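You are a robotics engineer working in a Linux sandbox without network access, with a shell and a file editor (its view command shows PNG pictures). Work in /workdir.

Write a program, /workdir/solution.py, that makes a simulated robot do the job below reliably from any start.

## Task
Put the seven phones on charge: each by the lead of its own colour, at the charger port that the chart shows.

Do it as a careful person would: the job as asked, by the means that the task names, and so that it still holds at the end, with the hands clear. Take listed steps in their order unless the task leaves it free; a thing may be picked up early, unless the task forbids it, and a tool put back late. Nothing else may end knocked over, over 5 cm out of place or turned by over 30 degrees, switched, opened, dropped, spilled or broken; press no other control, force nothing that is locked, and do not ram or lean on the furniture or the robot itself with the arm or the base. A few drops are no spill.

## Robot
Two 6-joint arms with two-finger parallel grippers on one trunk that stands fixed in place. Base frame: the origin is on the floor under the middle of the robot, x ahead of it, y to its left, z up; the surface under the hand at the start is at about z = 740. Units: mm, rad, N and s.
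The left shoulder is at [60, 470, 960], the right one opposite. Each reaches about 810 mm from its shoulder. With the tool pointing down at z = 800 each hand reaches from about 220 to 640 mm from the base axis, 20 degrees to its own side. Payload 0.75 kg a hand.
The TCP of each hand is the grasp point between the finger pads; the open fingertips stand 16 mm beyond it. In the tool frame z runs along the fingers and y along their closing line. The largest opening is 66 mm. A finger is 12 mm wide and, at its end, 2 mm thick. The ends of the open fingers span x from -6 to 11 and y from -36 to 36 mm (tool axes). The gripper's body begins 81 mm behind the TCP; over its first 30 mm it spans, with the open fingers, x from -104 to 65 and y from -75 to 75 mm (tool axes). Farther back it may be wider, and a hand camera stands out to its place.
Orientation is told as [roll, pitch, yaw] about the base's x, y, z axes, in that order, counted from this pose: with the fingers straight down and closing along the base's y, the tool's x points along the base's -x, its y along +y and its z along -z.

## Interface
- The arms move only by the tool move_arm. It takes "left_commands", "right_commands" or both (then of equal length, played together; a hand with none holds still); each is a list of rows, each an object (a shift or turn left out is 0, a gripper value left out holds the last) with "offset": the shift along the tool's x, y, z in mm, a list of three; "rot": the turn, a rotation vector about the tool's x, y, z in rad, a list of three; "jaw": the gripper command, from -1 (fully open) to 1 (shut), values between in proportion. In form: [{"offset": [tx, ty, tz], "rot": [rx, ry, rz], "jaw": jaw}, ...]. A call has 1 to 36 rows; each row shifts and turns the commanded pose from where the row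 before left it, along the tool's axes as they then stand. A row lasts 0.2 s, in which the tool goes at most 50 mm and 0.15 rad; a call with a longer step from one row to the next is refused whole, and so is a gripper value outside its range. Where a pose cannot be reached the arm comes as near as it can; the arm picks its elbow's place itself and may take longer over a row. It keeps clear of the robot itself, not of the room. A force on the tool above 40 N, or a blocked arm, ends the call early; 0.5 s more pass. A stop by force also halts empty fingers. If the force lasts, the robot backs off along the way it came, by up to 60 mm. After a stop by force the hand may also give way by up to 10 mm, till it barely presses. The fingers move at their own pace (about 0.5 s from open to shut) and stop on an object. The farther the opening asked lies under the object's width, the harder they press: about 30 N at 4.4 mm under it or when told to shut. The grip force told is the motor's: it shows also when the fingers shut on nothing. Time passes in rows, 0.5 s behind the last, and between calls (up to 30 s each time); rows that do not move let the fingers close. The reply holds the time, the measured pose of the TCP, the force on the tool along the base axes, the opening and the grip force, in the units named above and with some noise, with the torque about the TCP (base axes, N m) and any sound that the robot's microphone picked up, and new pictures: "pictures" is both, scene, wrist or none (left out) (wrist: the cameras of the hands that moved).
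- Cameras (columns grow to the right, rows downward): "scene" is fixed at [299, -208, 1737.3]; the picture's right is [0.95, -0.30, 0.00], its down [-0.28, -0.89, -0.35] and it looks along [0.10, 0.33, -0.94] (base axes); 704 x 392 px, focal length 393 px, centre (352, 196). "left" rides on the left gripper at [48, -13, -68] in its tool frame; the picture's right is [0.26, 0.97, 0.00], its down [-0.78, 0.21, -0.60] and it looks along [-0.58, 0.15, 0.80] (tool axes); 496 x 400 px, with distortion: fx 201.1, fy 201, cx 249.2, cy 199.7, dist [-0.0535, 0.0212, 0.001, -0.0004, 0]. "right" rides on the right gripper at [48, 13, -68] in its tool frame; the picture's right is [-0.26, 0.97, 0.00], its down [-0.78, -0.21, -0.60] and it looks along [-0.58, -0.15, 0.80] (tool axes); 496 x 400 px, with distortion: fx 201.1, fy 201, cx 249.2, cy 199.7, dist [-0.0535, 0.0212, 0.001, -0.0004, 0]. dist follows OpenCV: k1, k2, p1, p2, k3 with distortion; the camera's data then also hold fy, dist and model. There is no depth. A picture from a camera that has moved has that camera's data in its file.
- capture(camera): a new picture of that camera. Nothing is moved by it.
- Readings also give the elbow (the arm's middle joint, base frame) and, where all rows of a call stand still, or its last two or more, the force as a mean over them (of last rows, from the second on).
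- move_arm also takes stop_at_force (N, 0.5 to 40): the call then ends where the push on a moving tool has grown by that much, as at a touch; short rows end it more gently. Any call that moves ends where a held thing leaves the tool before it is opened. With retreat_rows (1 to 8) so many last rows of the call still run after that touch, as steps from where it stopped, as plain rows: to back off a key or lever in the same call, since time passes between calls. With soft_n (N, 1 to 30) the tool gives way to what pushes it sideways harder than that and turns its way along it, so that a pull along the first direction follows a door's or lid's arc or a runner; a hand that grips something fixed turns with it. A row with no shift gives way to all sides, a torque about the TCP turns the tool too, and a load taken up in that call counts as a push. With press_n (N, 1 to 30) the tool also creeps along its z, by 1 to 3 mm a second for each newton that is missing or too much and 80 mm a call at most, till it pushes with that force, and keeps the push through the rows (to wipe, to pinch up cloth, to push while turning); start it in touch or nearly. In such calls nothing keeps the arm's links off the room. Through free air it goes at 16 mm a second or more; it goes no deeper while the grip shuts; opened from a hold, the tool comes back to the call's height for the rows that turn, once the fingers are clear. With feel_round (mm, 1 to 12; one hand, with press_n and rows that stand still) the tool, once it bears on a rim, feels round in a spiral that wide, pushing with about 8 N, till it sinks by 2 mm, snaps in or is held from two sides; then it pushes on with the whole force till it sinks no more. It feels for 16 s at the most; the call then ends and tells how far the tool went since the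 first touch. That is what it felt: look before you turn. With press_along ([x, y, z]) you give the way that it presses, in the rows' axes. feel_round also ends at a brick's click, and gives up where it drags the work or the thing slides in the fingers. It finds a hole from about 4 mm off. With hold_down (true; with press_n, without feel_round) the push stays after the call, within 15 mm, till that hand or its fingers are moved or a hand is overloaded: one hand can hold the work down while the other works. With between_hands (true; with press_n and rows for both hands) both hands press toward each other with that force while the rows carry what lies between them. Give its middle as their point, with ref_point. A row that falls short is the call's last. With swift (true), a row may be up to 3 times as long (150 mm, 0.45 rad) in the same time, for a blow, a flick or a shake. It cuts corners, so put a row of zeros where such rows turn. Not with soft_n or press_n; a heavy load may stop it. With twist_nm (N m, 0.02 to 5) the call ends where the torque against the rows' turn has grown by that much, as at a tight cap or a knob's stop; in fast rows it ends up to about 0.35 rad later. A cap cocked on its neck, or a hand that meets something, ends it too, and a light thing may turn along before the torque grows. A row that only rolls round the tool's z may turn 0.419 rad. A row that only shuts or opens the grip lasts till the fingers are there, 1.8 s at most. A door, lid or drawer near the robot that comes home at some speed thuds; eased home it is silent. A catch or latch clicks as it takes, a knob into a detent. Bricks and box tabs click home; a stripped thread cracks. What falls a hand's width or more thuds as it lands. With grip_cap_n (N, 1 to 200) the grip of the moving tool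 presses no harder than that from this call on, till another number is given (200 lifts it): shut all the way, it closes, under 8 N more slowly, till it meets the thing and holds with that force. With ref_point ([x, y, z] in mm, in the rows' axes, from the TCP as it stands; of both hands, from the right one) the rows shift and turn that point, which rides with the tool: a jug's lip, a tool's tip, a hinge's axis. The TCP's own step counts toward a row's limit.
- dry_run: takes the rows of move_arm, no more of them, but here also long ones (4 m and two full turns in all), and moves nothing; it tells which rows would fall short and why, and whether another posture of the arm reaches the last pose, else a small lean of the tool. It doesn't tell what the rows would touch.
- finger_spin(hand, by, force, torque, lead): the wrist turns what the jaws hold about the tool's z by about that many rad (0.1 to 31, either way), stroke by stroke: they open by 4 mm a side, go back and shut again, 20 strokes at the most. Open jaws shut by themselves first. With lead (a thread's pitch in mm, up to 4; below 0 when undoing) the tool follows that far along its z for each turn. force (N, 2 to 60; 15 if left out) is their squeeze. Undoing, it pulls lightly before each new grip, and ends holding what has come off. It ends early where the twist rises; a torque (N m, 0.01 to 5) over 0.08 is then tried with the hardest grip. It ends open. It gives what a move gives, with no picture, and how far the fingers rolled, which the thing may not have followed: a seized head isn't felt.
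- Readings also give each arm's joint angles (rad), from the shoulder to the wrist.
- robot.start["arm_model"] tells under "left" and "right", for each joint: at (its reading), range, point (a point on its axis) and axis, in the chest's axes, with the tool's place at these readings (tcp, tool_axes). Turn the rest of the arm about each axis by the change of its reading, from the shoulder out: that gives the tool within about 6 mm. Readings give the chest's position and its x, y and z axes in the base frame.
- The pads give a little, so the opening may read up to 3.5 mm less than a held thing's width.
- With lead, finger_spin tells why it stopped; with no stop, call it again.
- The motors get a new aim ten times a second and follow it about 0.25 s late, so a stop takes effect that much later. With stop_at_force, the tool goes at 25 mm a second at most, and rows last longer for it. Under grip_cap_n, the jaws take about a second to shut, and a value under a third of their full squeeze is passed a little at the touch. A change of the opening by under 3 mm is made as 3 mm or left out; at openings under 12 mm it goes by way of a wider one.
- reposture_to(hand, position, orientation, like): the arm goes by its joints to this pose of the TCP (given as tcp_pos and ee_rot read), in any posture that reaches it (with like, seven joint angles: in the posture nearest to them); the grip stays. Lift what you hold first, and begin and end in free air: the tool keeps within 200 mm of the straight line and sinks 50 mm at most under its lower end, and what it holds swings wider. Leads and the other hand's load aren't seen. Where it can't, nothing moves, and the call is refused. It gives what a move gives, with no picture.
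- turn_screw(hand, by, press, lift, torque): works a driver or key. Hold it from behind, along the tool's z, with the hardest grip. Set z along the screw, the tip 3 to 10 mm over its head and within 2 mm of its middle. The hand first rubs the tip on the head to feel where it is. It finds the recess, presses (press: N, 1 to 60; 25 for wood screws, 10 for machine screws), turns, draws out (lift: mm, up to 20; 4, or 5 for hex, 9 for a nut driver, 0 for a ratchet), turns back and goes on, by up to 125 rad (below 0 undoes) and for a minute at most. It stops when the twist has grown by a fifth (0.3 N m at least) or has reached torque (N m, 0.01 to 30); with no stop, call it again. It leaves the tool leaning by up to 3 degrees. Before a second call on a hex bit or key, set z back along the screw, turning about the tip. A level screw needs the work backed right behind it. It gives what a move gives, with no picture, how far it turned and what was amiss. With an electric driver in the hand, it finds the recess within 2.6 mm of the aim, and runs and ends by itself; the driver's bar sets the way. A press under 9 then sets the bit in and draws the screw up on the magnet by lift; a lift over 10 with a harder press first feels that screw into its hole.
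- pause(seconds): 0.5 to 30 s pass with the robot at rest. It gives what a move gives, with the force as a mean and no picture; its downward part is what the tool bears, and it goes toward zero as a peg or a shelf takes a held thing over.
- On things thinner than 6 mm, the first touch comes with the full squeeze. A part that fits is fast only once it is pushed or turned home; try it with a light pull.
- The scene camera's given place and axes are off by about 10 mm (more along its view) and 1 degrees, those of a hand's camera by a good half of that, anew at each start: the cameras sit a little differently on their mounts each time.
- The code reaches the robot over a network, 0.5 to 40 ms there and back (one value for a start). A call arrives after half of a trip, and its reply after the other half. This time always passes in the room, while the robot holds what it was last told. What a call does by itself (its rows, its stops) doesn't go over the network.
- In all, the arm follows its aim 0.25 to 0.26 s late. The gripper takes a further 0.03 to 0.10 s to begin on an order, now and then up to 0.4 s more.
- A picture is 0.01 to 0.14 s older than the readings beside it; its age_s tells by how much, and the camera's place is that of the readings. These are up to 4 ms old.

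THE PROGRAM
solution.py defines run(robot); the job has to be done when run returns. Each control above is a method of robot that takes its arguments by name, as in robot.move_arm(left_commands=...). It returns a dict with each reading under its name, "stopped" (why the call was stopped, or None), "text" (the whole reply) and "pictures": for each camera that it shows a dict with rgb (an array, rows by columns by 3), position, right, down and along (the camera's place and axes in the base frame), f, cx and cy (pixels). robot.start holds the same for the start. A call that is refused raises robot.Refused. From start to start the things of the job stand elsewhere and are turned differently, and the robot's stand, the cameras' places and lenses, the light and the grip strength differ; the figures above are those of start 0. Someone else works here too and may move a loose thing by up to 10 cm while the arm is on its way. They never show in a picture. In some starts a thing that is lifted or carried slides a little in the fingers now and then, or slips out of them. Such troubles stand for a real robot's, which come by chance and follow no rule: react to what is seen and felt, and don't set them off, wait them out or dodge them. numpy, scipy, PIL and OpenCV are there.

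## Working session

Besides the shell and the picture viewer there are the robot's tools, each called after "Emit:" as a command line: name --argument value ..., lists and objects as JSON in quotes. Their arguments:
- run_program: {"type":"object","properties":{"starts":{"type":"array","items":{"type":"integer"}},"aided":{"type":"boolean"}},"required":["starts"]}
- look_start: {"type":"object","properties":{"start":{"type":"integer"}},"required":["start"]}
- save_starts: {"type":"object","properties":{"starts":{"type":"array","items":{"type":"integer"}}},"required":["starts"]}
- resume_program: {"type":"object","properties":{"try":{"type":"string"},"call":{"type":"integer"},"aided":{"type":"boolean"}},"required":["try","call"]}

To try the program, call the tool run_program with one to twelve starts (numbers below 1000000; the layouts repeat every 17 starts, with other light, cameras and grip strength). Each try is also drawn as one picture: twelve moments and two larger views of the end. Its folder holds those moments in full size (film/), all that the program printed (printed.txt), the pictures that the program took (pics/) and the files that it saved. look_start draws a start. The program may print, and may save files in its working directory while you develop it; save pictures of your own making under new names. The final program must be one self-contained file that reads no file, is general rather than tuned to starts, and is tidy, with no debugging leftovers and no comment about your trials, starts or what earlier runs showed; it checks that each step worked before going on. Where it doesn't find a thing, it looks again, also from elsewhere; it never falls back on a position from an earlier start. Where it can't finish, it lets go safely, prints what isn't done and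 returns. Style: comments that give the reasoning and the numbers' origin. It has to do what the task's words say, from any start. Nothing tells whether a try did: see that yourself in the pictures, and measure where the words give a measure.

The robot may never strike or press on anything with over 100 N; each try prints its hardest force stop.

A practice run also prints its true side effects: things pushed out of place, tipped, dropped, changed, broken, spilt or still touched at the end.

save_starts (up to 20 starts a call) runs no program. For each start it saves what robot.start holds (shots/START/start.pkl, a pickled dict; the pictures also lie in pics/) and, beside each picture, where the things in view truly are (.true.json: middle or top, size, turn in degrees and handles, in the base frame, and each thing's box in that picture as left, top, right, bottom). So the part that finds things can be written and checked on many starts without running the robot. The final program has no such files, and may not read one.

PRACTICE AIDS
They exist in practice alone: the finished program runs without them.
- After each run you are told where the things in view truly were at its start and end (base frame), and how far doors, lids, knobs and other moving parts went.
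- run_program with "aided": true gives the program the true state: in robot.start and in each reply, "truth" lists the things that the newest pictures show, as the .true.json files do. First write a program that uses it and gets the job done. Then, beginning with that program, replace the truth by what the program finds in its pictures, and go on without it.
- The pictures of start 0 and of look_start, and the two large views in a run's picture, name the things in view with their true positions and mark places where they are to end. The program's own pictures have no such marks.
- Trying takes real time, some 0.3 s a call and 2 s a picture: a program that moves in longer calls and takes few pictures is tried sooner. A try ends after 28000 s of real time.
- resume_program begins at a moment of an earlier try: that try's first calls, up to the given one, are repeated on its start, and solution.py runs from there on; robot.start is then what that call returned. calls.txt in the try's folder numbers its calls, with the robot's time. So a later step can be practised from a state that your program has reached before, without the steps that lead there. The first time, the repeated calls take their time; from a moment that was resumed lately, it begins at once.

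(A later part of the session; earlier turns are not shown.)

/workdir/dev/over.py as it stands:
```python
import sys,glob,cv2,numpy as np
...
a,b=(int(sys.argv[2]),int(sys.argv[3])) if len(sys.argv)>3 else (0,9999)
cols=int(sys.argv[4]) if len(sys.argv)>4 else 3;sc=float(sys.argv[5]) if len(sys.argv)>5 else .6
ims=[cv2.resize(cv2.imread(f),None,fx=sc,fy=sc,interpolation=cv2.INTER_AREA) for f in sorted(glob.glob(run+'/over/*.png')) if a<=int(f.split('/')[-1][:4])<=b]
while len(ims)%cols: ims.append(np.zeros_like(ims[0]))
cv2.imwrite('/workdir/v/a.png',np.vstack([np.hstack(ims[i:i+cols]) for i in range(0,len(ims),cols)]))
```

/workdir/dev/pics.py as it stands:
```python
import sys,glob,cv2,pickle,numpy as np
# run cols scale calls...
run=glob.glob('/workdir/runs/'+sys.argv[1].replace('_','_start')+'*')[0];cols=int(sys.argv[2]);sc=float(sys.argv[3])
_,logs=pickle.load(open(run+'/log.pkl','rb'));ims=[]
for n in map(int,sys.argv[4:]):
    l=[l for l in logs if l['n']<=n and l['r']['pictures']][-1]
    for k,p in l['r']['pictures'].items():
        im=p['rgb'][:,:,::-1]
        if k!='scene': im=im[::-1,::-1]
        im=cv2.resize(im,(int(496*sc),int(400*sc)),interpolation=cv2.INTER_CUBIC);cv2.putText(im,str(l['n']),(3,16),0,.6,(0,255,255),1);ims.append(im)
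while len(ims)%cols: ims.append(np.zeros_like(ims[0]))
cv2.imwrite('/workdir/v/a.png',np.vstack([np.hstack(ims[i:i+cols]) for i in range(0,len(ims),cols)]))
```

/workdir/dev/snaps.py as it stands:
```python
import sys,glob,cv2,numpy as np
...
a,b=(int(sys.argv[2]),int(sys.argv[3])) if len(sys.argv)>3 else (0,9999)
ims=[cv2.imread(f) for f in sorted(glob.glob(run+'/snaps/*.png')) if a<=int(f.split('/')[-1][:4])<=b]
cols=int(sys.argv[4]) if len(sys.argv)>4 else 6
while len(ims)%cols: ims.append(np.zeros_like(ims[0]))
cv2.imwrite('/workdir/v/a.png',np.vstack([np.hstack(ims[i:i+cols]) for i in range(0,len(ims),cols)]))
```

```bash
cd /workdir; for r in runs/019*; do echo $r; grep "=====\|TROUBLE\|MISSED\|sitting\|shift\|order\|chart" $r/notes.txt | cut -c1-170; done
```

```text
runs/019_start3
#19 chart {'red': 2, 'white': 1, 'green': 5, 'yellow': 3, 'blue': 4, 'purple': 7, 'orange': 6} {'red': 0, 'white': 1, 'green': 2, 'yellow': 3, 'blue': 4, 'purple': 5, 'or
#28 order (red purple green orange blue yellow white)
#28 ===== red wide 12.84
#64   sitting red wide 0.89 [-0.53  0.01  0.58 -0.05  1.65 -0.04] ([500.0, 232.0, 760.0] -90.00 90)
#65 ===== red narrow 15.18
#103   sitting red narrow 0.95 [-0.6  -0.16 -0.03  0.13  0.9  -0.12] ([550.0, 392.0, 795.0] -90.00 90)
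#104 ===== purple wide 17.62
#135 TROUBLE stopped in row 3 (left hand): the force on the tool passed its limit at 40 N (the readings are from after the stop); the commanded pose is now the measured o
#140 ===== purple wide 19.59
#163 TROUBLE that was the lead's other plug
#165 ===== purple wide 24.41
#200   sitting purple wide 0.93 [-0.73  0.1   0.29  1.36  1.2  -1.36] ([500.0, 2.0, 760.0] -92.00 90)
#201 ===== purple narrow 26.63
#203   shift right 30.00 32
#220 ===== purple narrow 28.39
#256   sitting purple narrow 0.96 [-1.    0.1   0.32 -0.23  3.56 -0.1 ] None
#258 ===== green wide 30.80
#290 TROUBLE stopped in row 4 (left hand): the force on the tool passed its limit at 40 N (the readings are from after the stop); the commanded pose is now the measured o
#295 ===== green wide 32.91
#317 TROUBLE that was the lead's other plug
#318 ===== green wide 37.73
#355   sitting green wide 0.94 [-0.05 -0.23  0.02 -0.71 -1.23 -0.34] ([500.0, 94.0, 760.0] -90.00 91)
#356 ===== green narrow 40.15
#391   sitting green narrow 1.00 [-0.38 -0.06 -0.01 -0.28  2.8  -0.05] ([550.0, 224.0, 795.0] -90.00 90)
#392 ===== orange wide 42.83
#395   shift right 30.00 15
#411 ===== orange wide 47.50
#447   sitting orange wide 0.96 [-0.75  0.13  0.29  0.34  3.14 -1.04] None
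#448 ===== orange narrow 50.50
#483   sitting orange narrow 0.97 [-0.52  0.28  0.06 -0.64  3.63 -0.5 ] None
#484 ===== blue wide 53.50
#486   shift right 30.00 15
#503 ===== blue wide 57.10
#507   shift right 30.00 42
#524 ===== blue wide 61.96
#560   sitting blue wide 0.84 [-0.16 -0.27  0.12  0.23 -0.71 -0.51] ([500.0, 140.0, 760.0] -90.00 90)
#561 ===== blue narrow 65.91
#600   sitting blue narrow 0.94 [-1.34 -0.15  0.58  0.13  6.41  1.1 ] ([550.0, 56.0, 797.0] -89.00 85)
#601 ===== yellow wide 70.71
#638   sitting yellow wide 1.00 [-0.62 -0.08  0.55  0.03  2.24  0.12] ([500.0, 186.0, 760.0] -90.00 90)
#639 ===== yellow narrow 74.63
#660 TROUBLE stopped in row 6 (left hand): the force on the tool passed its limit at 40 N (the readings are from after the stop); the commanded pose is now the measured o
#668 ===== yellow narrow 81.04
#684 TROUBLE stopped in row 3 (left hand): the force on the tool passed its limit at 40 N (the readings are from after the stop); the commanded pose is now the measured o
#692 ===== yellow narrow 83.87
#701 TROUBLE the fingers are 6.8 mm apart, which is not the plug's width
#710 ===== yellow narrow 86.14
#730 TROUBLE the fingers are 6.8 mm apart, which is not the plug's width
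#738 ===== yellow narrow 92.21
#758 TROUBLE the fingers are 6.8 mm apart, which is not the plug's width
#766 ===== yellow narrow 98.45
#778 TROUBLE the plug is not to be seen
#779 ===== white wide 103.26
#817   sitting white wide 0.86 [-1.   -0.03 -0.44  0.09  4.43 -0.18] ([500.0, 278.0, 760.0] -90.00 90)
#818 ===== white narrow 106.51
#854   sitting white narrow 0.98 [-0.55 -0.16  0.06 -0.01  1.55 -0.25] ([550.0, 308.0, 795.0] -90.00 90)
#855 ===== final 110.01
#857   sitting orange narrow 0.79 [-0.6   0.38 -0.01  0.32  2.74 -1.92] None
#858   sitting purple narrow 0.19 [-2.18 -0.23 -0.11 -0.35  0.01 -2.46] None
#859   sitting purple narrow 0.29 [ 0.96 -0.41  0.26  0.17  0.72  0.68] None
#860   sitting purple narrow 0.26 [-5.74  0.34  0.03  0.03 -0.02  0.04] None
#861   sitting purple wide 0.99 [-1.85  0.02  0.24  0.2   0.5  -2.65] None
#863   sitting orange wide 0.85 [-2.04  0.49  0.57  0.83  1.52 -4.34] None
#864   sitting blue narrow 1.00 [-1.48 -0.12  0.39 -0.35  3.34  1.04] ([550.0, 56.0, 796.0] -89.00 89)
#865   sitting green wide 0.91 [-0.03 -0.1  -0.07 -0.27  1.74 -0.96] ([500.0, 94.0, 760.0] -91.00 90)
#866   sitting blue wide 0.72 [-0.32  0.19  0.06  0.84  2.66  0.84] ([500.0, 140.0, 760.0] -90.00 90)
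#867   sitting yellow wide 0.90 [-0.72 -0.1   0.37  0.58  0.67  0.09] ([500.0, 186.0, 760.0] -90.00 91)
#868   sitting green narrow 0.99 [-0.57 -0.01  0.19  0.24  3.01  0.07] ([550.0, 224.0, 795.0] -90.00 91)
#869   sitting red wide 0.19 [-0.44  0.18 -0.05  0.01  0.06  0.62] ([427.0, 205.0, 746.0] -150.00 90)
#870   sitting red wide 0.22 [-0.46 -0.35 -0.02 -0.31  0.45 -0.78] ([427.0, 205.0, 745.0] -150.00 90)
#871   sitting red wide 0.13 [-0.43  0.29 -0.03  0.27 -0.18  1.03] ([427.0, 205.0, 745.0] -150.00 90)
#872   sitting white wide 0.83 [-1.02 -0.03 -0.24  0.09  3.71 -0.27] ([500.0, 278.0, 760.0] -90.00 90)
#873   sitting white narrow 1.00 [-1.33  0.54  0.1  -1.03  1.63 -9.61] ([549.0, 310.0, 795.0] -99.00 90)
#874   sitting red narrow 0.95 [-0.54 -0.19 -0.11  0.26  1.16  1.2 ] ([550.0, 392.0, 795.0] -89.00 90)
#874 ===== red wide 118.82
#911   sitting red wide 0.79 [-0.76  0.28  0.45  0.05  1.45 -0.22] ([500.0, 232.0, 760.0] -90.00 92)
#912 ===== purple narrow 122.35
#924 TROUBLE the plug is not to be seen
#925 ===== purple narrow 127.65
#929   shift left 30.00 15
#945 ===== purple narrow 134.59
#955 TROUBLE the fingers are 6.8 mm apart, which is not the plug's width
#964 ===== purple narrow 137.35
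#976 TROUBLE the fingers are 6.8 mm apart, which is not the plug's width
#985 ===== purple narrow 141.50
#997 TROUBLE the plug is not to be seen
#998 ===== purple narrow 146.92
#1019 TROUBLE the fingers are 6.8 mm apart, which is not the plug's width
#1028 ===== orange wide 152.81
#1029   sitting orange wide 0.80 [-2.12 -0.07  0.55 -0.15  2.41 -0.39] None
#1063   sitting orange wide 0.84 [-0.83 -0.12  0.45  0.47  2.05 -0.92] None
#1064 ===== yellow narrow 156.23
#1084 TROUBLE the fingers are 6.8 mm apart, which is not the plug's width
#1092 ===== yellow narrow 161.91
#1114 TROUBLE the fingers are 6.8 mm apart, which is not the plug's width
#1122 ===== yellow narrow 168.09
#1142 TROUBLE the fingers are 6.8 mm apart, which is not the plug's width
#1150 ===== yellow narrow 174.67
#1172 TROUBLE the fingers are 6.8 mm apart, which is not the plug's width
#1180 ===== yellow narrow 181.33
#1200 TROUBLE the fingers are 6.8 mm apart, which is not the plug's width
#1208 ===== yellow narrow 188.11
#1230 TROUBLE the fingers are 6.8 mm apart, which is not the plug's width
#1238 ===== final 194.74
#1240   sitting orange narrow 0.96 [-0.84  0.34  0.16 -0.78  3.53 -1.65] None
#1241   sitting purple wide 0.93 [-1.89 -0.39  0.3   0.13  0.29  2.51] None
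#1243   sitting orange wide 0.87 [-0.8  -0.16  0.31 -0.42  2.73 -0.66] None
#1244   sitting blue narrow 1.00 [-1.97 -0.11  0.56 -0.57  1.83  3.02] ([549.0, 55.0, 795.0] -87.00 90)
#1245   sitting green wide 0.83 [-0.04 -0.13  0.09 -0.39 -0.3  -1.02] ([500.0, 94.0, 760.0] -91.00 91)
#1246   sitting blue wide 0.65 [-0.33 -0.12  0.16  0.58  1.65  0.19] ([500.0, 140.0, 760.0] -90.00 90)
#1247   sitting yellow wide 0.85 [-0.88 -0.07  0.09 -0.37 -1.09  0.47] ([500.0, 186.0, 760.0] -90.00 91)
#1248   sitting green narrow 0.91 [-0.95 -0.06  0.24 -0.36  2.06  0.9 ] ([549.0, 224.0, 795.0] -89.00 91)
#1249   sitting red wide 0.81 [-0.71  0.18  0.57  0.05  2.   -0.84] ([500.0, 232.0, 760.0] -91.00 90)
#1250   sitting white wide 0.93 [-1.03 -0.05 -0.3  -0.08  4.62 -0.08] ([500.0, 278.0, 760.0] -90.00 90)
#1251   sitting white narrow 0.94 [-1.35  0.49  0.02 -1.05  1.68 -9.34] ([549.0, 310.0, 795.0] -99.00 91)
#1252   sitting red narrow 0.84 [-0.23 -0.29  0.14  0.24  0.41  1.67] ([550.0, 391.0, 795.0] -88.00 90)
#1252 ===== purple narrow 200.80
#1262 TROUBLE the fingers are 6.8 mm apart, which is not the plug's width
#1271 ===== purple narrow 203.23
#1292 TROUBLE the fingers are 6.8 mm apart, which is not the plug's width
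#1301 ===== purple narrow 209.32
#1305   shift left 30.00 15
#1320 ===== purple narrow 213.63
#1341 TROUBLE the fingers are 6.8 mm apart, which is not the plug's width
#1350 ===== purple narrow 219.68
#1362 TROUBLE the fingers are 6.8 mm apart, which is not the plug's width
#1371 ===== purple narrow 222.97
#1383 TROUBLE the fingers are 6.8 mm apart, which is not the plug's width
#1392 ===== yellow narrow 226.03
#1412 TROUBLE the fingers are 6.8 mm apart, which is not the plug's width
#1420 ===== yellow narrow 231.83
#1440 TROUBLE the fingers are 6.8 mm apart, which is not the plug's width
#1448 ===== yellow narrow 237.73
#1468 TROUBLE the fingers are 6.8 mm apart, which is not the plug's width
#1476 ===== yellow narrow 243.41
#1496 TROUBLE the fingers are 6.8 mm apart, which is not the plug's width
#1504 ===== yellow narrow 248.95
#1524 TROUBLE the fingers are 6.8 mm apart, which is not the plug's width
#1532 ===== yellow narrow 254.92
#1541 TROUBLE the fingers are 6.8 mm apart, which is not the plug's width
#1549 ===== final 256.93
#1551   sitting orange narrow 0.87 [-0.64  0.29  0.02 -0.14  2.58 -1.76] None
#1552   sitting purple wide 0.93 [-1.61 -0.48  0.1   1.07 -0.24  4.41] None
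#1554   sitting orange wide 0.84 [-0.87 -0.06  0.39  0.57  3.36  0.21] None
#1555   sitting blue narrow 1.00 [-1.7  -0.02  0.44 -0.48 -0.26  2.76] ([549.0, 55.0, 795.0] -87.00 92)
#1556   sitting green wide 0.87 [ 0.   -0.1  -0.17  0.9   0.51 -1.17] ([500.0, 94.0, 760.0] -91.00 91)
#1557   sitting blue wide 0.78 [-0.08 -0.15 -0.21 -0.16  1.34  0.16] ([500.0, 140.0, 760.0] -90.00 90)
#1558   sitting yellow wide 0.85 [-1.16 -0.08  0.29  0.89 -1.94  0.32] ([500.0, 186.0, 760.0] -90.00 91)
#1559   sitting green narrow 0.97 [-1.08 -0.15  0.36 -0.55  1.96  0.76] ([550.0, 224.0, 795.0] -89.00 91)
#1560   sitting red wide 0.87 [-0.68  0.25  0.54  0.06  1.68 -0.93] ([500.0, 232.0, 760.0] -91.00 90)
#1561   sitting white wide 1.00 [-0.75 -0.04  0.01 -3.01 -1.51 -0.44] ([500.0, 278.0, 760.0] -90.00 90)
#1562   sitting white narrow 0.94 [-1.33  0.54  0.11  0.34  1.54 -9.29] ([549.0, 310.0, 795.0] -99.00 91)
#1563   sitting red narrow 0.90 [-0.44 -0.26 -0.03  0.24  0.56  2.87] ([550.0, 391.0, 795.0] -87.00 90)
runs/019_start8
#20 chart {'red': 2, 'white': 1, 'green': 5, 'yellow': 3, 'blue': 4, 'purple': 7, 'orange': 6} {'red': 0, 'white': 1, 'green': 2, 'yellow': 3, 'blue': 4, 'purple': 5, 'or
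#29 order (white red purple green orange blue yellow)
#29 ===== white wide 14.10
#69   sitting white wide 0.84 [-0.98  0.2  -0.05  0.01  3.2  -0.18] ([501.0, 228.0, 760.0] -90.00 90)
#70 ===== white narrow 16.51
#106   sitting white narrow 1.00 [-4.09 -0.14  0.2   0.31  1.54  0.1 ] ([546.0, 258.0, 796.0] 90.00 89)
#107 ===== white narrow 19.13
#108   sitting white narrow 1.00 [-4.08 -0.16  0.24  0.25  1.31 -0.01] ([546.0, 258.0, 796.0] 90.00 89)
#143   sitting white narrow 1.00 [-0.37  0.28 -0.04 -0.42  1.85  0.12] ([550.0, 258.0, 795.0] 90.00 91)
#144 ===== red wide 21.44
#181   sitting red wide 0.87 [-0.64  0.12  0.66  0.01  1.32 -0.31] ([500.0, 182.0, 760.0] -90.00 90)
#182 ===== red narrow 23.90
#186 TROUBLE the plug is not where it was seen
#188 ===== red narrow 25.44
#223   sitting red narrow 1.00 [-0.63 -0.23 -0.05  0.32  1.75  1.25] ([550.0, 341.0, 796.0] -88.00 87)
#224 ===== purple wide 27.87
#257 TROUBLE stopped in row 3 (right hand): the force on the tool passed its limit at 40 N (the readings are from after the stop); the commanded pose is now the measured 
#264 ===== purple wide 29.86
#278 TROUBLE the plug cannot be made out between the fingers
#286 ===== purple wide 32.10
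#322   sitting purple wide 0.49 [-0.67  0.4   0.83  0.1   2.29  0.49] None
#323   sitting purple wide 0.73 [-0.22 -0.01 -0.08 -0.22  1.75 -0.47] None
#324 ===== purple narrow 34.46
#359   sitting purple narrow 0.91 [-0.94  0.16  0.26 -0.48  2.42  0.38] None
#360 ===== green wide 37.10
#395   sitting green wide 0.98 [-0.74 -0.1   0.18 -0.41  1.87 -1.87] ([500.0, 44.0, 760.0] -91.00 89)
#396 ===== green narrow 40.52
#398   shift right 35.00 32
#415 ===== green narrow 42.71
#445   sitting green narrow 0.28 [-3.81  0.2   0.16 -0.75  0.31 -0.15] ([540.0, 177.0, 786.0] -67.00 90)
#446   sitting green narrow 0.14 [-2.17 -1.12  0.13  0.3   0.21  1.93] ([540.0, 177.0, 786.0] -67.00 90)
#447   sitting green narrow 0.19 [-3.71  0.26 -0.12 -0.17  2.2   1.9 ] ([540.0, 177.0, 786.0] -67.00 90)
#448 ===== green narrow 46.27
#484   sitting green narrow 0.93 [-0.36  0.24  0.05 -0.15  1.46 -0.14] ([550.0, 174.0, 795.0] -90.00 90)
#485 ===== orange wide 49.17
#516 TROUBLE stopped in row 4 (right hand): the force on the tool passed its limit at 40 N (the readings are from after the stop); the commanded pose is now the measured 
#523 ===== orange wide 52.21
#549 TROUBLE that was the lead's other plug
#550 ===== orange wide 58.48
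#571 TROUBLE stopped in row 3 (right hand): the force on the tool passed its limit at 40 N (the readings are from after the stop); the commanded pose is now the measured 
#577 ===== orange wide 65.27
#603 TROUBLE that was the lead's other plug
#604 ===== orange wide 71.53
#647   sitting orange wide 0.28 [-1.18 -0.42  0.15  0.78 -0.99  2.43] None
#648   sitting orange wide 0.28 [-2.38 -0.86  0.57 -0.93 -0.37 -1.74] None
#649   sitting orange wide 0.26 [-0.74 -1.72 -0.4   0.81 -1.09  1.21] None
#650 ===== orange wide 80.98
#652   shift right 35.00 32
#668 ===== orange narrow 84.00
#703   sitting orange narrow 0.84 [ 0.11  0.06 -0.27 -0.58 -1.37 -0.71] None
#704 ===== blue wide 87.25
#706   shift right 30.00 15
#722 ===== blue wide 90.83
#725   shift right 30.00 15
#741 ===== blue wide 94.37
#776   sitting blue wide 0.79 [ 0.02 -0.15 -0.02  0.58 -2.08 -0.55] ([500.0, 90.0, 760.0] -90.00 90)
#777 ===== blue narrow 97.57
#790 TROUBLE the fingers are 13.4 mm apart, which is not the plug's width
#798 ===== blue narrow 99.90
#826 TROUBLE stopped in row 4 (left hand): the force on the tool passed its limit at 40 N (the readings are from after the stop); the commanded pose is now the measured o
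#832 ===== blue narrow 103.00
#876   sitting blue narrow 0.22 [-8.34 -1.14 -0.08  0.95 -1.62  3.06] ([537.0, 15.0, 789.0] -91.00 100)
#877   sitting blue narrow 0.42 [ 0.93 -0.92  0.36  0.14 -1.06  2.01] ([537.0, 15.0, 789.0] -91.00 100)
#879   sitting blue narrow 0.10 [-0.56 -0.25  0.   -0.03  0.74 -0.69] ([537.0, 15.0, 789.0] -91.00 100)
#880 ===== blue narrow 112.24
#916   sitting blue narrow 0.96 [-1.73  0.22  0.33 -0.12  1.55 -2.61] ([550.0, 6.0, 795.0] -93.00 90)
#917 ===== yellow wide 116.62
#954   sitting yellow wide 0.96 [-0.83  0.17  0.07 -0.1   3.41 -0.14] ([500.0, 136.0, 760.0] -90.00 90)
#955 ===== yellow narrow 119.48
#957   shift left 30.00 42
#966 TROUBLE stopped in row 6 (left hand): the force on the tool passed its limit at 40 N (the readings are from after the stop); the commanded pose is now the measured o
#974 ===== yellow narrow 122.09
#1005 TROUBLE stopped in row 4 (left hand): the force on the tool passed its limit at 40 N (the readings are from after the stop); the commanded pose is now the measured 
#1010 ===== yellow narrow 124.99
#1032 TROUBLE the fingers are 16.2 mm apart, which is not the plug's width
#1040 ===== yellow narrow 132.06
#1060 TROUBLE the fingers are 16.0 mm apart, which is not the plug's width
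#1068 ===== yellow narrow 138.52
#1106   sitting yellow narrow 1.00 [-0.73 -0.    0.24  0.23  3.66  0.05] ([550.0, 90.0, 796.0] -90.00 89)
#1107 ===== final 141.82
#1109   sitting orange narrow 0.93 [-0.19 -0.19 -0.28 -0.87 -1.16  2.25] None
#1110   sitting purple narrow 0.91 [-1.35  0.17  0.54  0.37  1.45  0.33] None
#1111   sitting purple wide 0.63 [-0.96  0.14  0.95  0.2   2.54  2.37] None
#1112   sitting blue narrow 0.96 [-2.51  0.14  0.58 -0.78  1.44 -1.49] ([550.0, 6.0, 795.0] -92.00 92)
#1114   sitting green wide 0.94 [-1.15  0.07 -0.    0.17  1.47 -1.63] ([500.0, 44.0, 760.0] -91.00 92)
#1115   sitting yellow narrow 1.00 [-0.81 -0.03  0.33  0.01  3.33 -0.03] ([550.0, 90.0, 796.0] -90.00 89)
#1116   sitting blue wide 0.70 [-0.19 -0.24  0.21  0.4   1.13 -0.8 ] ([500.0, 90.0, 760.0] -90.00 90)
#1117   sitting blue wide 0.47 [ 0.21 -0.9   0.09  0.16  0.3  -0.13] ([500.0, 90.0, 760.0] -90.00 90)
#1118   sitting blue wide 0.90 [-0.64 -0.07  0.14 -0.41  0.47 -0.18] ([500.0, 90.0, 760.0] -90.00 90)
#1119   sitting yellow wide 0.17 [-0.61  0.38 -0.01 -0.12 -0.01  0.01] ([361.0, 236.0, 745.0] -41.00 90)
#1120   sitting yellow wide 0.11 [-0.57 -0.54 -0.01 -0.16  0.38 -0.27] ([361.0, 236.0, 745.0] -41.00 90)
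#1121   sitting yellow wide 0.18 [-3.98 -0.21 -0.    0.08 -0.17 -0.35] ([361.0, 236.0, 745.0] -41.00 90)
#1122   sitting green narrow 0.21 [-2.15  0.76  0.11 -0.66  0.03 -1.07] ([502.0, 178.0, 746.0] 174.00 81)
#1123   sitting green narrow 0.14 [-2.14 -0.63  0.03 -0.   -0.01  0.1 ] ([502.0, 178.0, 746.0] 174.00 81)
#1124   sitting green narrow 0.13 [-3.55  0.33  0.09  0.21  0.12 -0.99] ([502.0, 178.0, 746.0] 174.00 81)
#1125   sitting red wide 0.21 [-0.44  0.35  0.05 -0.11  0.28 -0.17] ([344.0, 184.0, 745.0] 175.00 85)
#1126   sitting red wide 0.27 [-0.36  0.21 -0.1   0.23  0.36  0.06] ([344.0, 184.0, 745.0] 175.00 85)
#1127   sitting red wide 0.22 [-0.48  0.05 -0.06 -0.31 -0.81 -0.83] ([344.0, 184.0, 745.0] 175.00 85)
#1128   sitting white wide 0.83 [-1.02  0.24  0.48 -0.56 -0.99  0.12] ([501.0, 228.0, 760.0] -90.00 91)
#1129   sitting white narrow 0.99 [-0.41  0.31  0.08 -0.67  2.35 -0.45] ([550.0, 258.0, 795.0] 89.00 90)
#1130   sitting red narrow 0.97 [-1.1  -0.27  0.02  0.06  0.36  2.92] ([550.0, 341.0, 795.0] -87.00 91)
#1130 ===== red wide 152.09
#1171   sitting red wide 0.81 [-0.59 -0.04  0.56 -0.07  1.67 -0.54] ([500.0, 182.0, 760.0] -90.00 90)
#1172 ===== green narrow 156.14
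#1183 TROUBLE the plug is not to be seen
#1185 ===== green narrow 160.29
#1196 TROUBLE the plug is not to be seen
#1198 ===== green narrow 164.53
#1209 TROUBLE the plug is not to be seen
#1211 ===== green narrow 169.15
#1222 TROUBLE the plug is not to be seen
#1224 ===== green narrow 173.93
#1235 TROUBLE the plug is not to be seen
#1237 ===== green narrow 178.39
#1248 TROUBLE the plug is not to be seen
#1250 ===== orange wide 182.71
#1281   MISSED
#1302   MISSED
#1322   MISSED
#1340   MISSED
#1362 TROUBLE stopped in row 4 (right hand): the arm was blocked; the commanded pose is now the measured one
#1371 ===== orange wide 188.02
#1401 TROUBLE stopped in row 4 (right hand): the force on the tool passed its limit at 40 N (the readings are from after the stop); the commanded pose is now the measured
#1407 ===== orange wide 191.12
#1432 TROUBLE stopped in row 4 (right hand): the force on the tool passed its limit at 40 N (the readings are from after the stop); the commanded pose is now the measured
#1438 ===== orange wide 197.07
#1460 TROUBLE stopped in row 4 (right hand): the force on the tool passed its limit at 46 N (the readings are from after the stop); the commanded pose is now the measured
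#1462 ===== orange wide 202.80
#1489 TROUBLE the plug cannot be made out between the fingers
#1498 ===== orange wide 209.22
#1533   sitting orange wide 0.90 [-0.38  0.15  0.29 -0.27  0.65  0.07] None
#1534 ===== blue narrow 212.33
#1535   sitting blue narrow 0.16 [ 1.98  0.34 -0.16  0.03 -0.53  0.67] ([526.0, -28.0, 789.0] -88.00 101)
#1537   sitting blue narrow 0.19 [ 1.26 -0.56  0.09 -0.51 -0.43 -2.15] ([526.0, -28.0, 789.0] -88.00 101)
#1539   sitting blue narrow 0.00 [-0.5   0.06  0.04 -0.05  0.05  0.31] ([526.0, -28.0, 789.0] -88.00 101)
#1562   MISSED
#1589 TROUBLE stopped in row 13 (right hand): the force on the tool passed its limit at 40 N (the readings are from after the stop); the commanded pose is now the measure
#1594 ===== blue narrow 217.66
#1645   sitting blue narrow 0.97 [-2.74  0.02  0.75  0.33  2.63  1.69] ([550.0, 6.0, 796.0] -88.00 90)
#1646 ===== blue narrow 224.23
#1647   sitting blue narrow 0.91 [-2.17 -0.03  0.54  0.25  3.24  1.52] ([550.0, 6.0, 796.0] -88.00 90)
#1659 TROUBLE the fingers are 1.3 mm apart, which is not the plug's width
#1667 ===== blue narrow 226.18
#1668   sitting blue narrow 0.15 [ 1.88  0.11 -0.1   0.19 -0.14  0.7 ] ([448.0, 37.0, 748.0] -22.00 83)
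#1669   sitting blue narrow 0.22 [ 1.27 -0.69  0.13 -0.16 -0.35 -2.03] ([448.0, 37.0, 748.0] -22.00 83)
#1671   sitting blue narrow 0.00 [-0.42 -0.37 -0.07  0.02 -0.19  0.87] ([448.0, 37.0, 748.0] -22.00 83)
#1693 TROUBLE the fingers are 6.9 mm apart, which is not the plug's width
#1701 ===== blue narrow 232.76
#1712 TROUBLE the plug is not to be seen
#1713 ===== blue narrow 237.16
#1725 TROUBLE the plug is not to be seen
#1726 ===== yellow wide 241.81
#1756   MISSED
#1784   sitting yellow wide 0.91 [-0.88 -0.09  0.26  0.54  2.59 -0.61] ([500.0, 136.0, 760.0] -90.00 89)
#1785 ===== final 245.35
#1787   sitting orange narrow 0.91 [-0.27 -0.24 -0.23 -0.36 -1.2   2.58] None
#1788   sitting purple narrow 0.94 [-1.14  0.02  0.37  0.32  1.74  0.52] None
#1789   sitting purple wide 0.79 [-0.94  0.17  0.9   0.37  2.62  2.48] None
#1790   sitting orange wide 0.89 [-0.42  0.21  0.2   0.52 -0.08 -0.46] None
#1792   sitting green wide 0.94 [-1.33 -0.07  0.05  0.44  1.23 -2.36] ([500.0, 44.0, 759.0] -92.00 92)
#1793   sitting yellow narrow 1.00 [-0.86 -0.1   0.31  0.18  0.66  0.79] ([550.0, 90.0, 795.0] -89.00 92)
#1794   sitting blue wide 0.46 [-0.13 -0.18 -0.19  0.48  0.43 -0.7 ] ([500.0, 90.0, 760.0] -90.00 91)
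#1795   sitting blue wide 0.64 [-0.39 -0.65 -0.74 -2.57 -4.77  1.27] ([500.0, 90.0, 760.0] -90.00 91)
#1796   sitting yellow wide 0.93 [-0.98  0.01  0.48  1.11  3.27 -0.17] ([500.0, 136.0, 760.0] -91.00 89)
#1797   sitting red wide 0.86 [-0.6  -0.02  0.58  0.07  1.47 -0.59] ([500.0, 182.0, 760.0] -90.00 90)
#1798   sitting white wide 0.94 [-0.79  0.08 -0.09 -3.36 -2.58  0.93] ([500.0, 228.0, 760.0] -89.00 90)
#1799   sitting white narrow 1.00 [-0.37  0.27 -0.01 -2.15  2.08 -1.14] ([550.0, 258.0, 796.0] 89.00 90)
#1800   sitting red narrow 0.96 [-0.67 -0.3  -0.41 -2.18 -3.02  3.07] ([550.0, 341.0, 795.0] -87.00 91)
#1800 ===== green narrow 251.76
#1811 TROUBLE the plug is not to be seen
#1813 ===== green narrow 256.30
#1824 TROUBLE the plug is not to be seen
#1826 ===== green narrow 260.88
#1837 TROUBLE the plug is not to be seen
#1839 ===== green narrow 265.36
#1850 TROUBLE the plug is not to be seen
#1852 ===== green narrow 270.03
#1863 TROUBLE the plug lies where no hand can take it
#1865 ===== green narrow 274.46
#1876 TROUBLE the plug is not to be seen
#1878 ===== blue narrow 279.10
#1898 TROUBLE the fingers are 8.2 mm apart, which is not the plug's width
#1906 ===== blue narrow 284.46
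#1926 TROUBLE the fingers are 6.9 mm apart, which is not the plug's width
#1934 ===== blue narrow 289.89
#1945 TROUBLE the plug is not to be seen
#1946 ===== blue narrow 294.65
#1958 TROUBLE the plug is not to be seen
#1959 ===== blue narrow 299.13
#1971 TROUBLE the plug is not to be seen
#1972 ===== blue narrow 303.73
#1984 TROUBLE the plug is not to be seen
#1985 ===== final 308.13
#1986   sitting orange narrow 0.91 [-0.21 -0.16 -0.39 -0.54 -1.19  1.4 ] None
#1987   sitting purple narrow 0.90 [-1.05 -0.    0.35  0.7   2.24  0.41] None
#1988   sitting purple wide 0.52 [-0.78  0.11  0.91 -0.09  2.12  2.28] None
#1989   sitting purple wide 0.84 [-0.59 -0.1   0.16  0.16 -0.19  1.33] None
#1990   sitting orange wide 0.98 [-0.63  0.13  0.39  0.05  0.78 -0.76] None
#1992   sitting green wide 0.91 [-1.32 -0.07  0.12  0.24  1.33 -1.11] ([500.0, 44.0, 760.0] -91.00 92)
#1993   sitting yellow narrow 1.00 [-0.97 -0.13  0.36  0.11  1.47  0.94] ([550.0, 90.0, 795.0] -89.00 91)
#1994   sitting blue wide 0.49 [-0.2  -0.12  0.09  1.72  0.35 -1.01] ([500.0, 90.0, 760.0] -90.00 91)
#1995   sitting blue wide 0.77 [-0.36 -0.57 -0.68 -2.39 -4.59  0.37] ([500.0, 90.0, 760.0] -90.00 91)
#1996   sitting yellow wide 0.21 [-0.72 -0.8   0.06  0.37  0.09  0.57] ([463.0, 118.0, 744.0] -95.00 90)
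#1997   sitting yellow wide 0.27 [-0.38 -0.39 -0.18 -0.03  0.38  0.68] ([463.0, 118.0, 744.0] -95.00 90)
#1998   sitting yellow wide 0.28 [-0.59  0.66  0.01 -0.12 -0.27 -0.95] ([463.0, 118.0, 744.0] -95.00 90)
#1999   sitting red wide 0.69 [-0.55  0.03  0.66  0.12  1.31 -0.29] ([500.0, 182.0, 760.0] -90.00 90)
#2000   sitting white wide 0.99 [-0.84  0.12 -0.03 -2.45 -1.46  0.88] ([500.0, 228.0, 760.0] -89.00 91)
#2001   sitting white narrow 1.00 [-0.4   0.3   0.07 -2.09  1.26 -1.53] ([550.0, 258.0, 796.0] 89.00 90)
#2002   sitting red narrow 0.93 [-0.96 -0.32 -0.1   0.31  0.07  3.29] ([550.0, 341.0, 795.0] -87.00 91)
```

```bash
cd /workdir
sed -i "s|run=glob.glob(f'/workdir/runs/{sys.argv\[1\]}\*')\[0\]|run=glob.glob('/workdir/runs/'+sys.argv[1].replace('_','_start')+'*')[0]|" dev/over.py dev/pics.py
sed -i "2s|.*|run=glob.glob('/workdir/runs/'+sys.argv[1].replace('_','_start')+'*')[0]|" dev/snaps.py
ls -la --time-style=full-iso runs/019_start*/job2[89].pkl runs/019_start*/log.pkl; python dev/over.py 019_3 0 860 4 0.48; ls runs/019_start3/over | wc -l
```

```text
-rw-r--r-- 1 agent agent    202669 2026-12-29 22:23:44.638707586 +0000 runs/019_start3/job28.pkl
-rw-r--r-- 1 agent agent 332354343 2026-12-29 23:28:29.246849565 +0000 runs/019_start3/log.pkl
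-rw-r--r-- 1 agent agent    202684 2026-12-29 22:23:49.702857938 +0000 runs/019_start8/job29.pkl
-rw-r--r-- 1 agent agent 430518938 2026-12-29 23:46:04.502888134 +0000 runs/019_start8/log.pkl
53
```

```bash
cd /workdir; python dev/over.py 019_3 0 700 4 0.48; df -h /workdir | tail -1; nproc
```

```text
/dev/vda        252G  3.2G   78G   4% /
2
```

View /workdir/v/a.png

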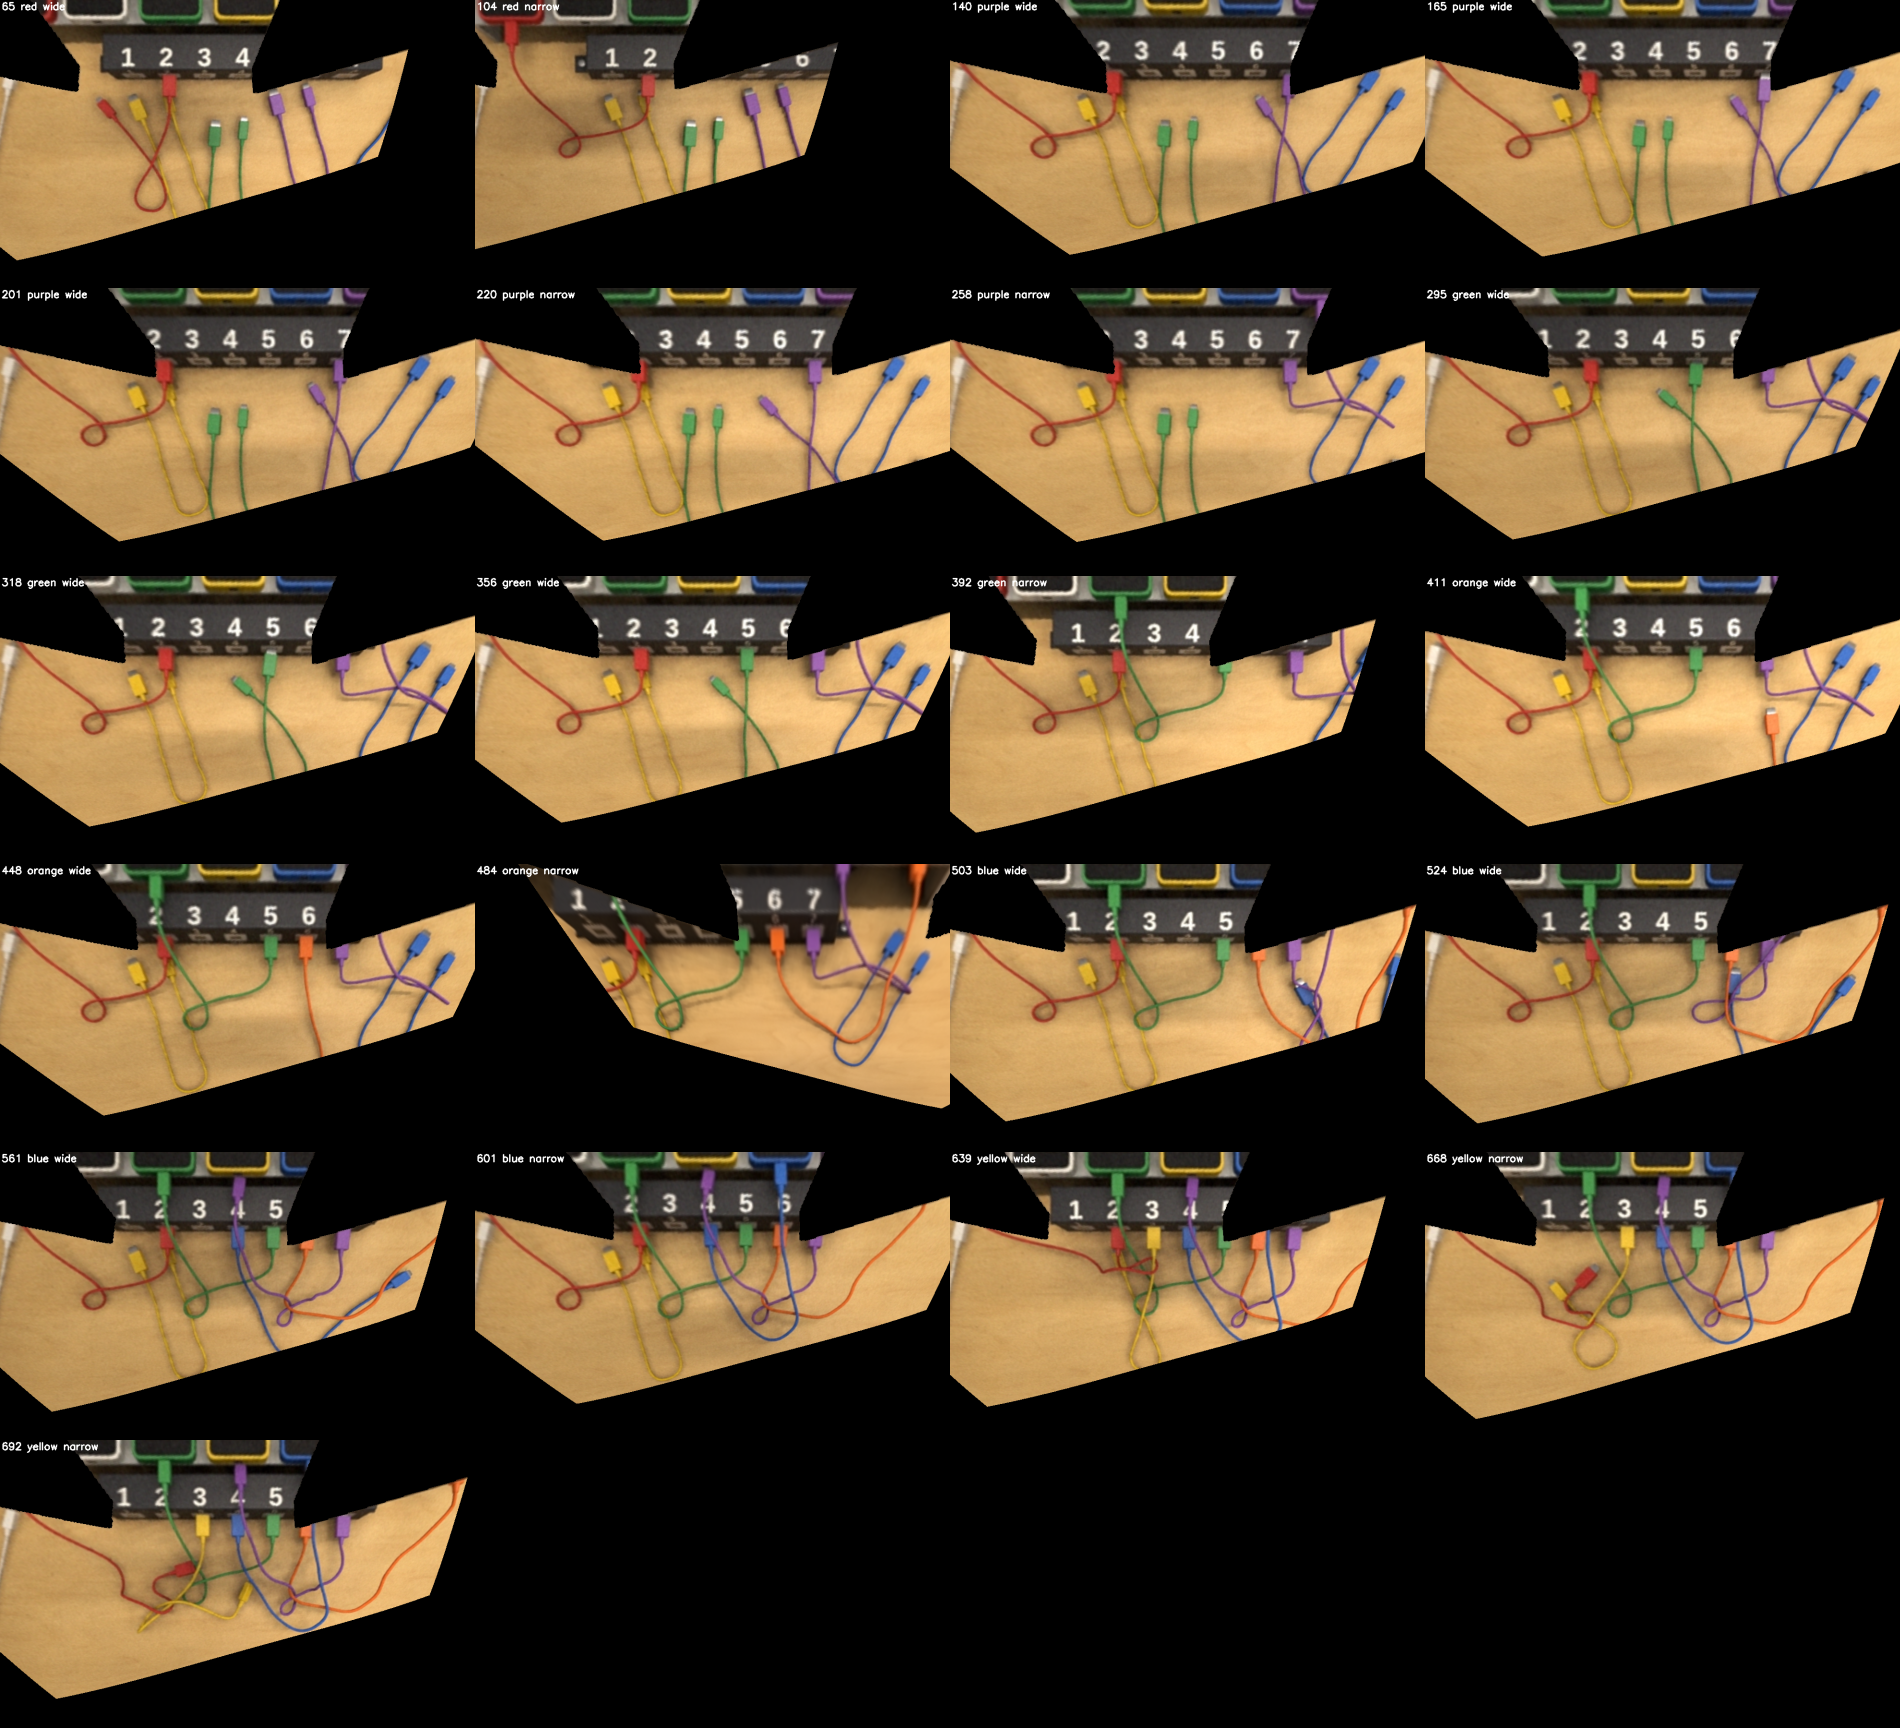

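```bash
cd /workdir; python dev/over.py 019_8 0 1110 5 0.38; for a in 125:140 282:295; do awk -v a=${a%:*} -v b=${a#*:} '{n=substr($1,2)+0} n>=a&&n<=b' runs/019_start3/notes.txt | cut -c1-130; done
```

```text
#125   feel 2.33 [-1.31  0.11 -0.74] [-6.7 10.1  2.3]
#126   push 2.00 [-0.79  0.68 -0.68] [-7.7  8.6  2.2] None
#127   push 4.00 [ 0.09  0.42 -1.05] [-10.6   9.9   1.8] None
#128   push 6.00 [ 0.99  0.1  -0.94] [-9.   5.2  1. ] None
#129   push 8.00 [ 1.33 -0.01 -0.94] [-15.8  10.9   1.6] None
#130   push 10.00 [ 2.47  0.03 -0.79] [-13.9   5.4  -0.3] None
#131   push 12.00 [ 2.97 -0.02 -0.99] [-20.9  11.3   0.9] None
#132   push 14.00 [ 3.34 -0.16 -1.15] [-23.2  13.2   4. ] None
#133   push 16.00 [ 6.07 -0.13 -0.89] [-22.9  10.2   1.9] None
#134   push 18.00 [ 7.89 -0.58 -0.84] [-29.8  14.8   4.4] None
#135 TROUBLE stopped in row 3 (left hand): the force on the tool passed its limit at 40 N (the readings are from after the stop); 
#140 ===== purple wide 19.59
#282   push 2.00 [-0.39 -1.06 -0.52] [-8.9  6.   4.7] ([492.0, 93.0, 759.0] -91.00 92)
#283   push 4.00 [ 0.24 -0.46 -0.43] [-12.9   8.    3.8] ([492.0, 93.0, 759.0] -91.00 92)
#284   push 6.00 [ 1.68  0.17 -0.49] [-15.5   8.1   4.7] ([494.0, 94.0, 759.0] -91.00 92)
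#285   push 8.00 [ 3.25 -0.04 -0.25] [-12.6   3.6   3.4] ([495.0, 94.0, 760.0] -90.00 92)
#286   push 10.00 [ 3.44 -0.08 -0.26] [-18.5   8.2   3.5] ([496.0, 94.0, 760.0] -91.00 92)
#287   push 12.00 [ 6.4   0.11 -0.15] [-14.8   3.    0.1] ([499.0, 94.0, 760.0] -90.00 92)
#288   push 14.00 [ 8.27  0.26 -0.34] [-24.1   9.7   4.4] ([500.0, 94.0, 760.0] -90.00 92)
#289   push 16.00 [ 8.45  0.2  -0.38] [-28.9  12.2   6.2] ([500.0, 94.0, 760.0] -90.00 91)
#290 TROUBLE stopped in row 4 (left hand): the force on the tool passed its limit at 40 N (the readings are from after the stop); 
#295 ===== green wide 32.91
```

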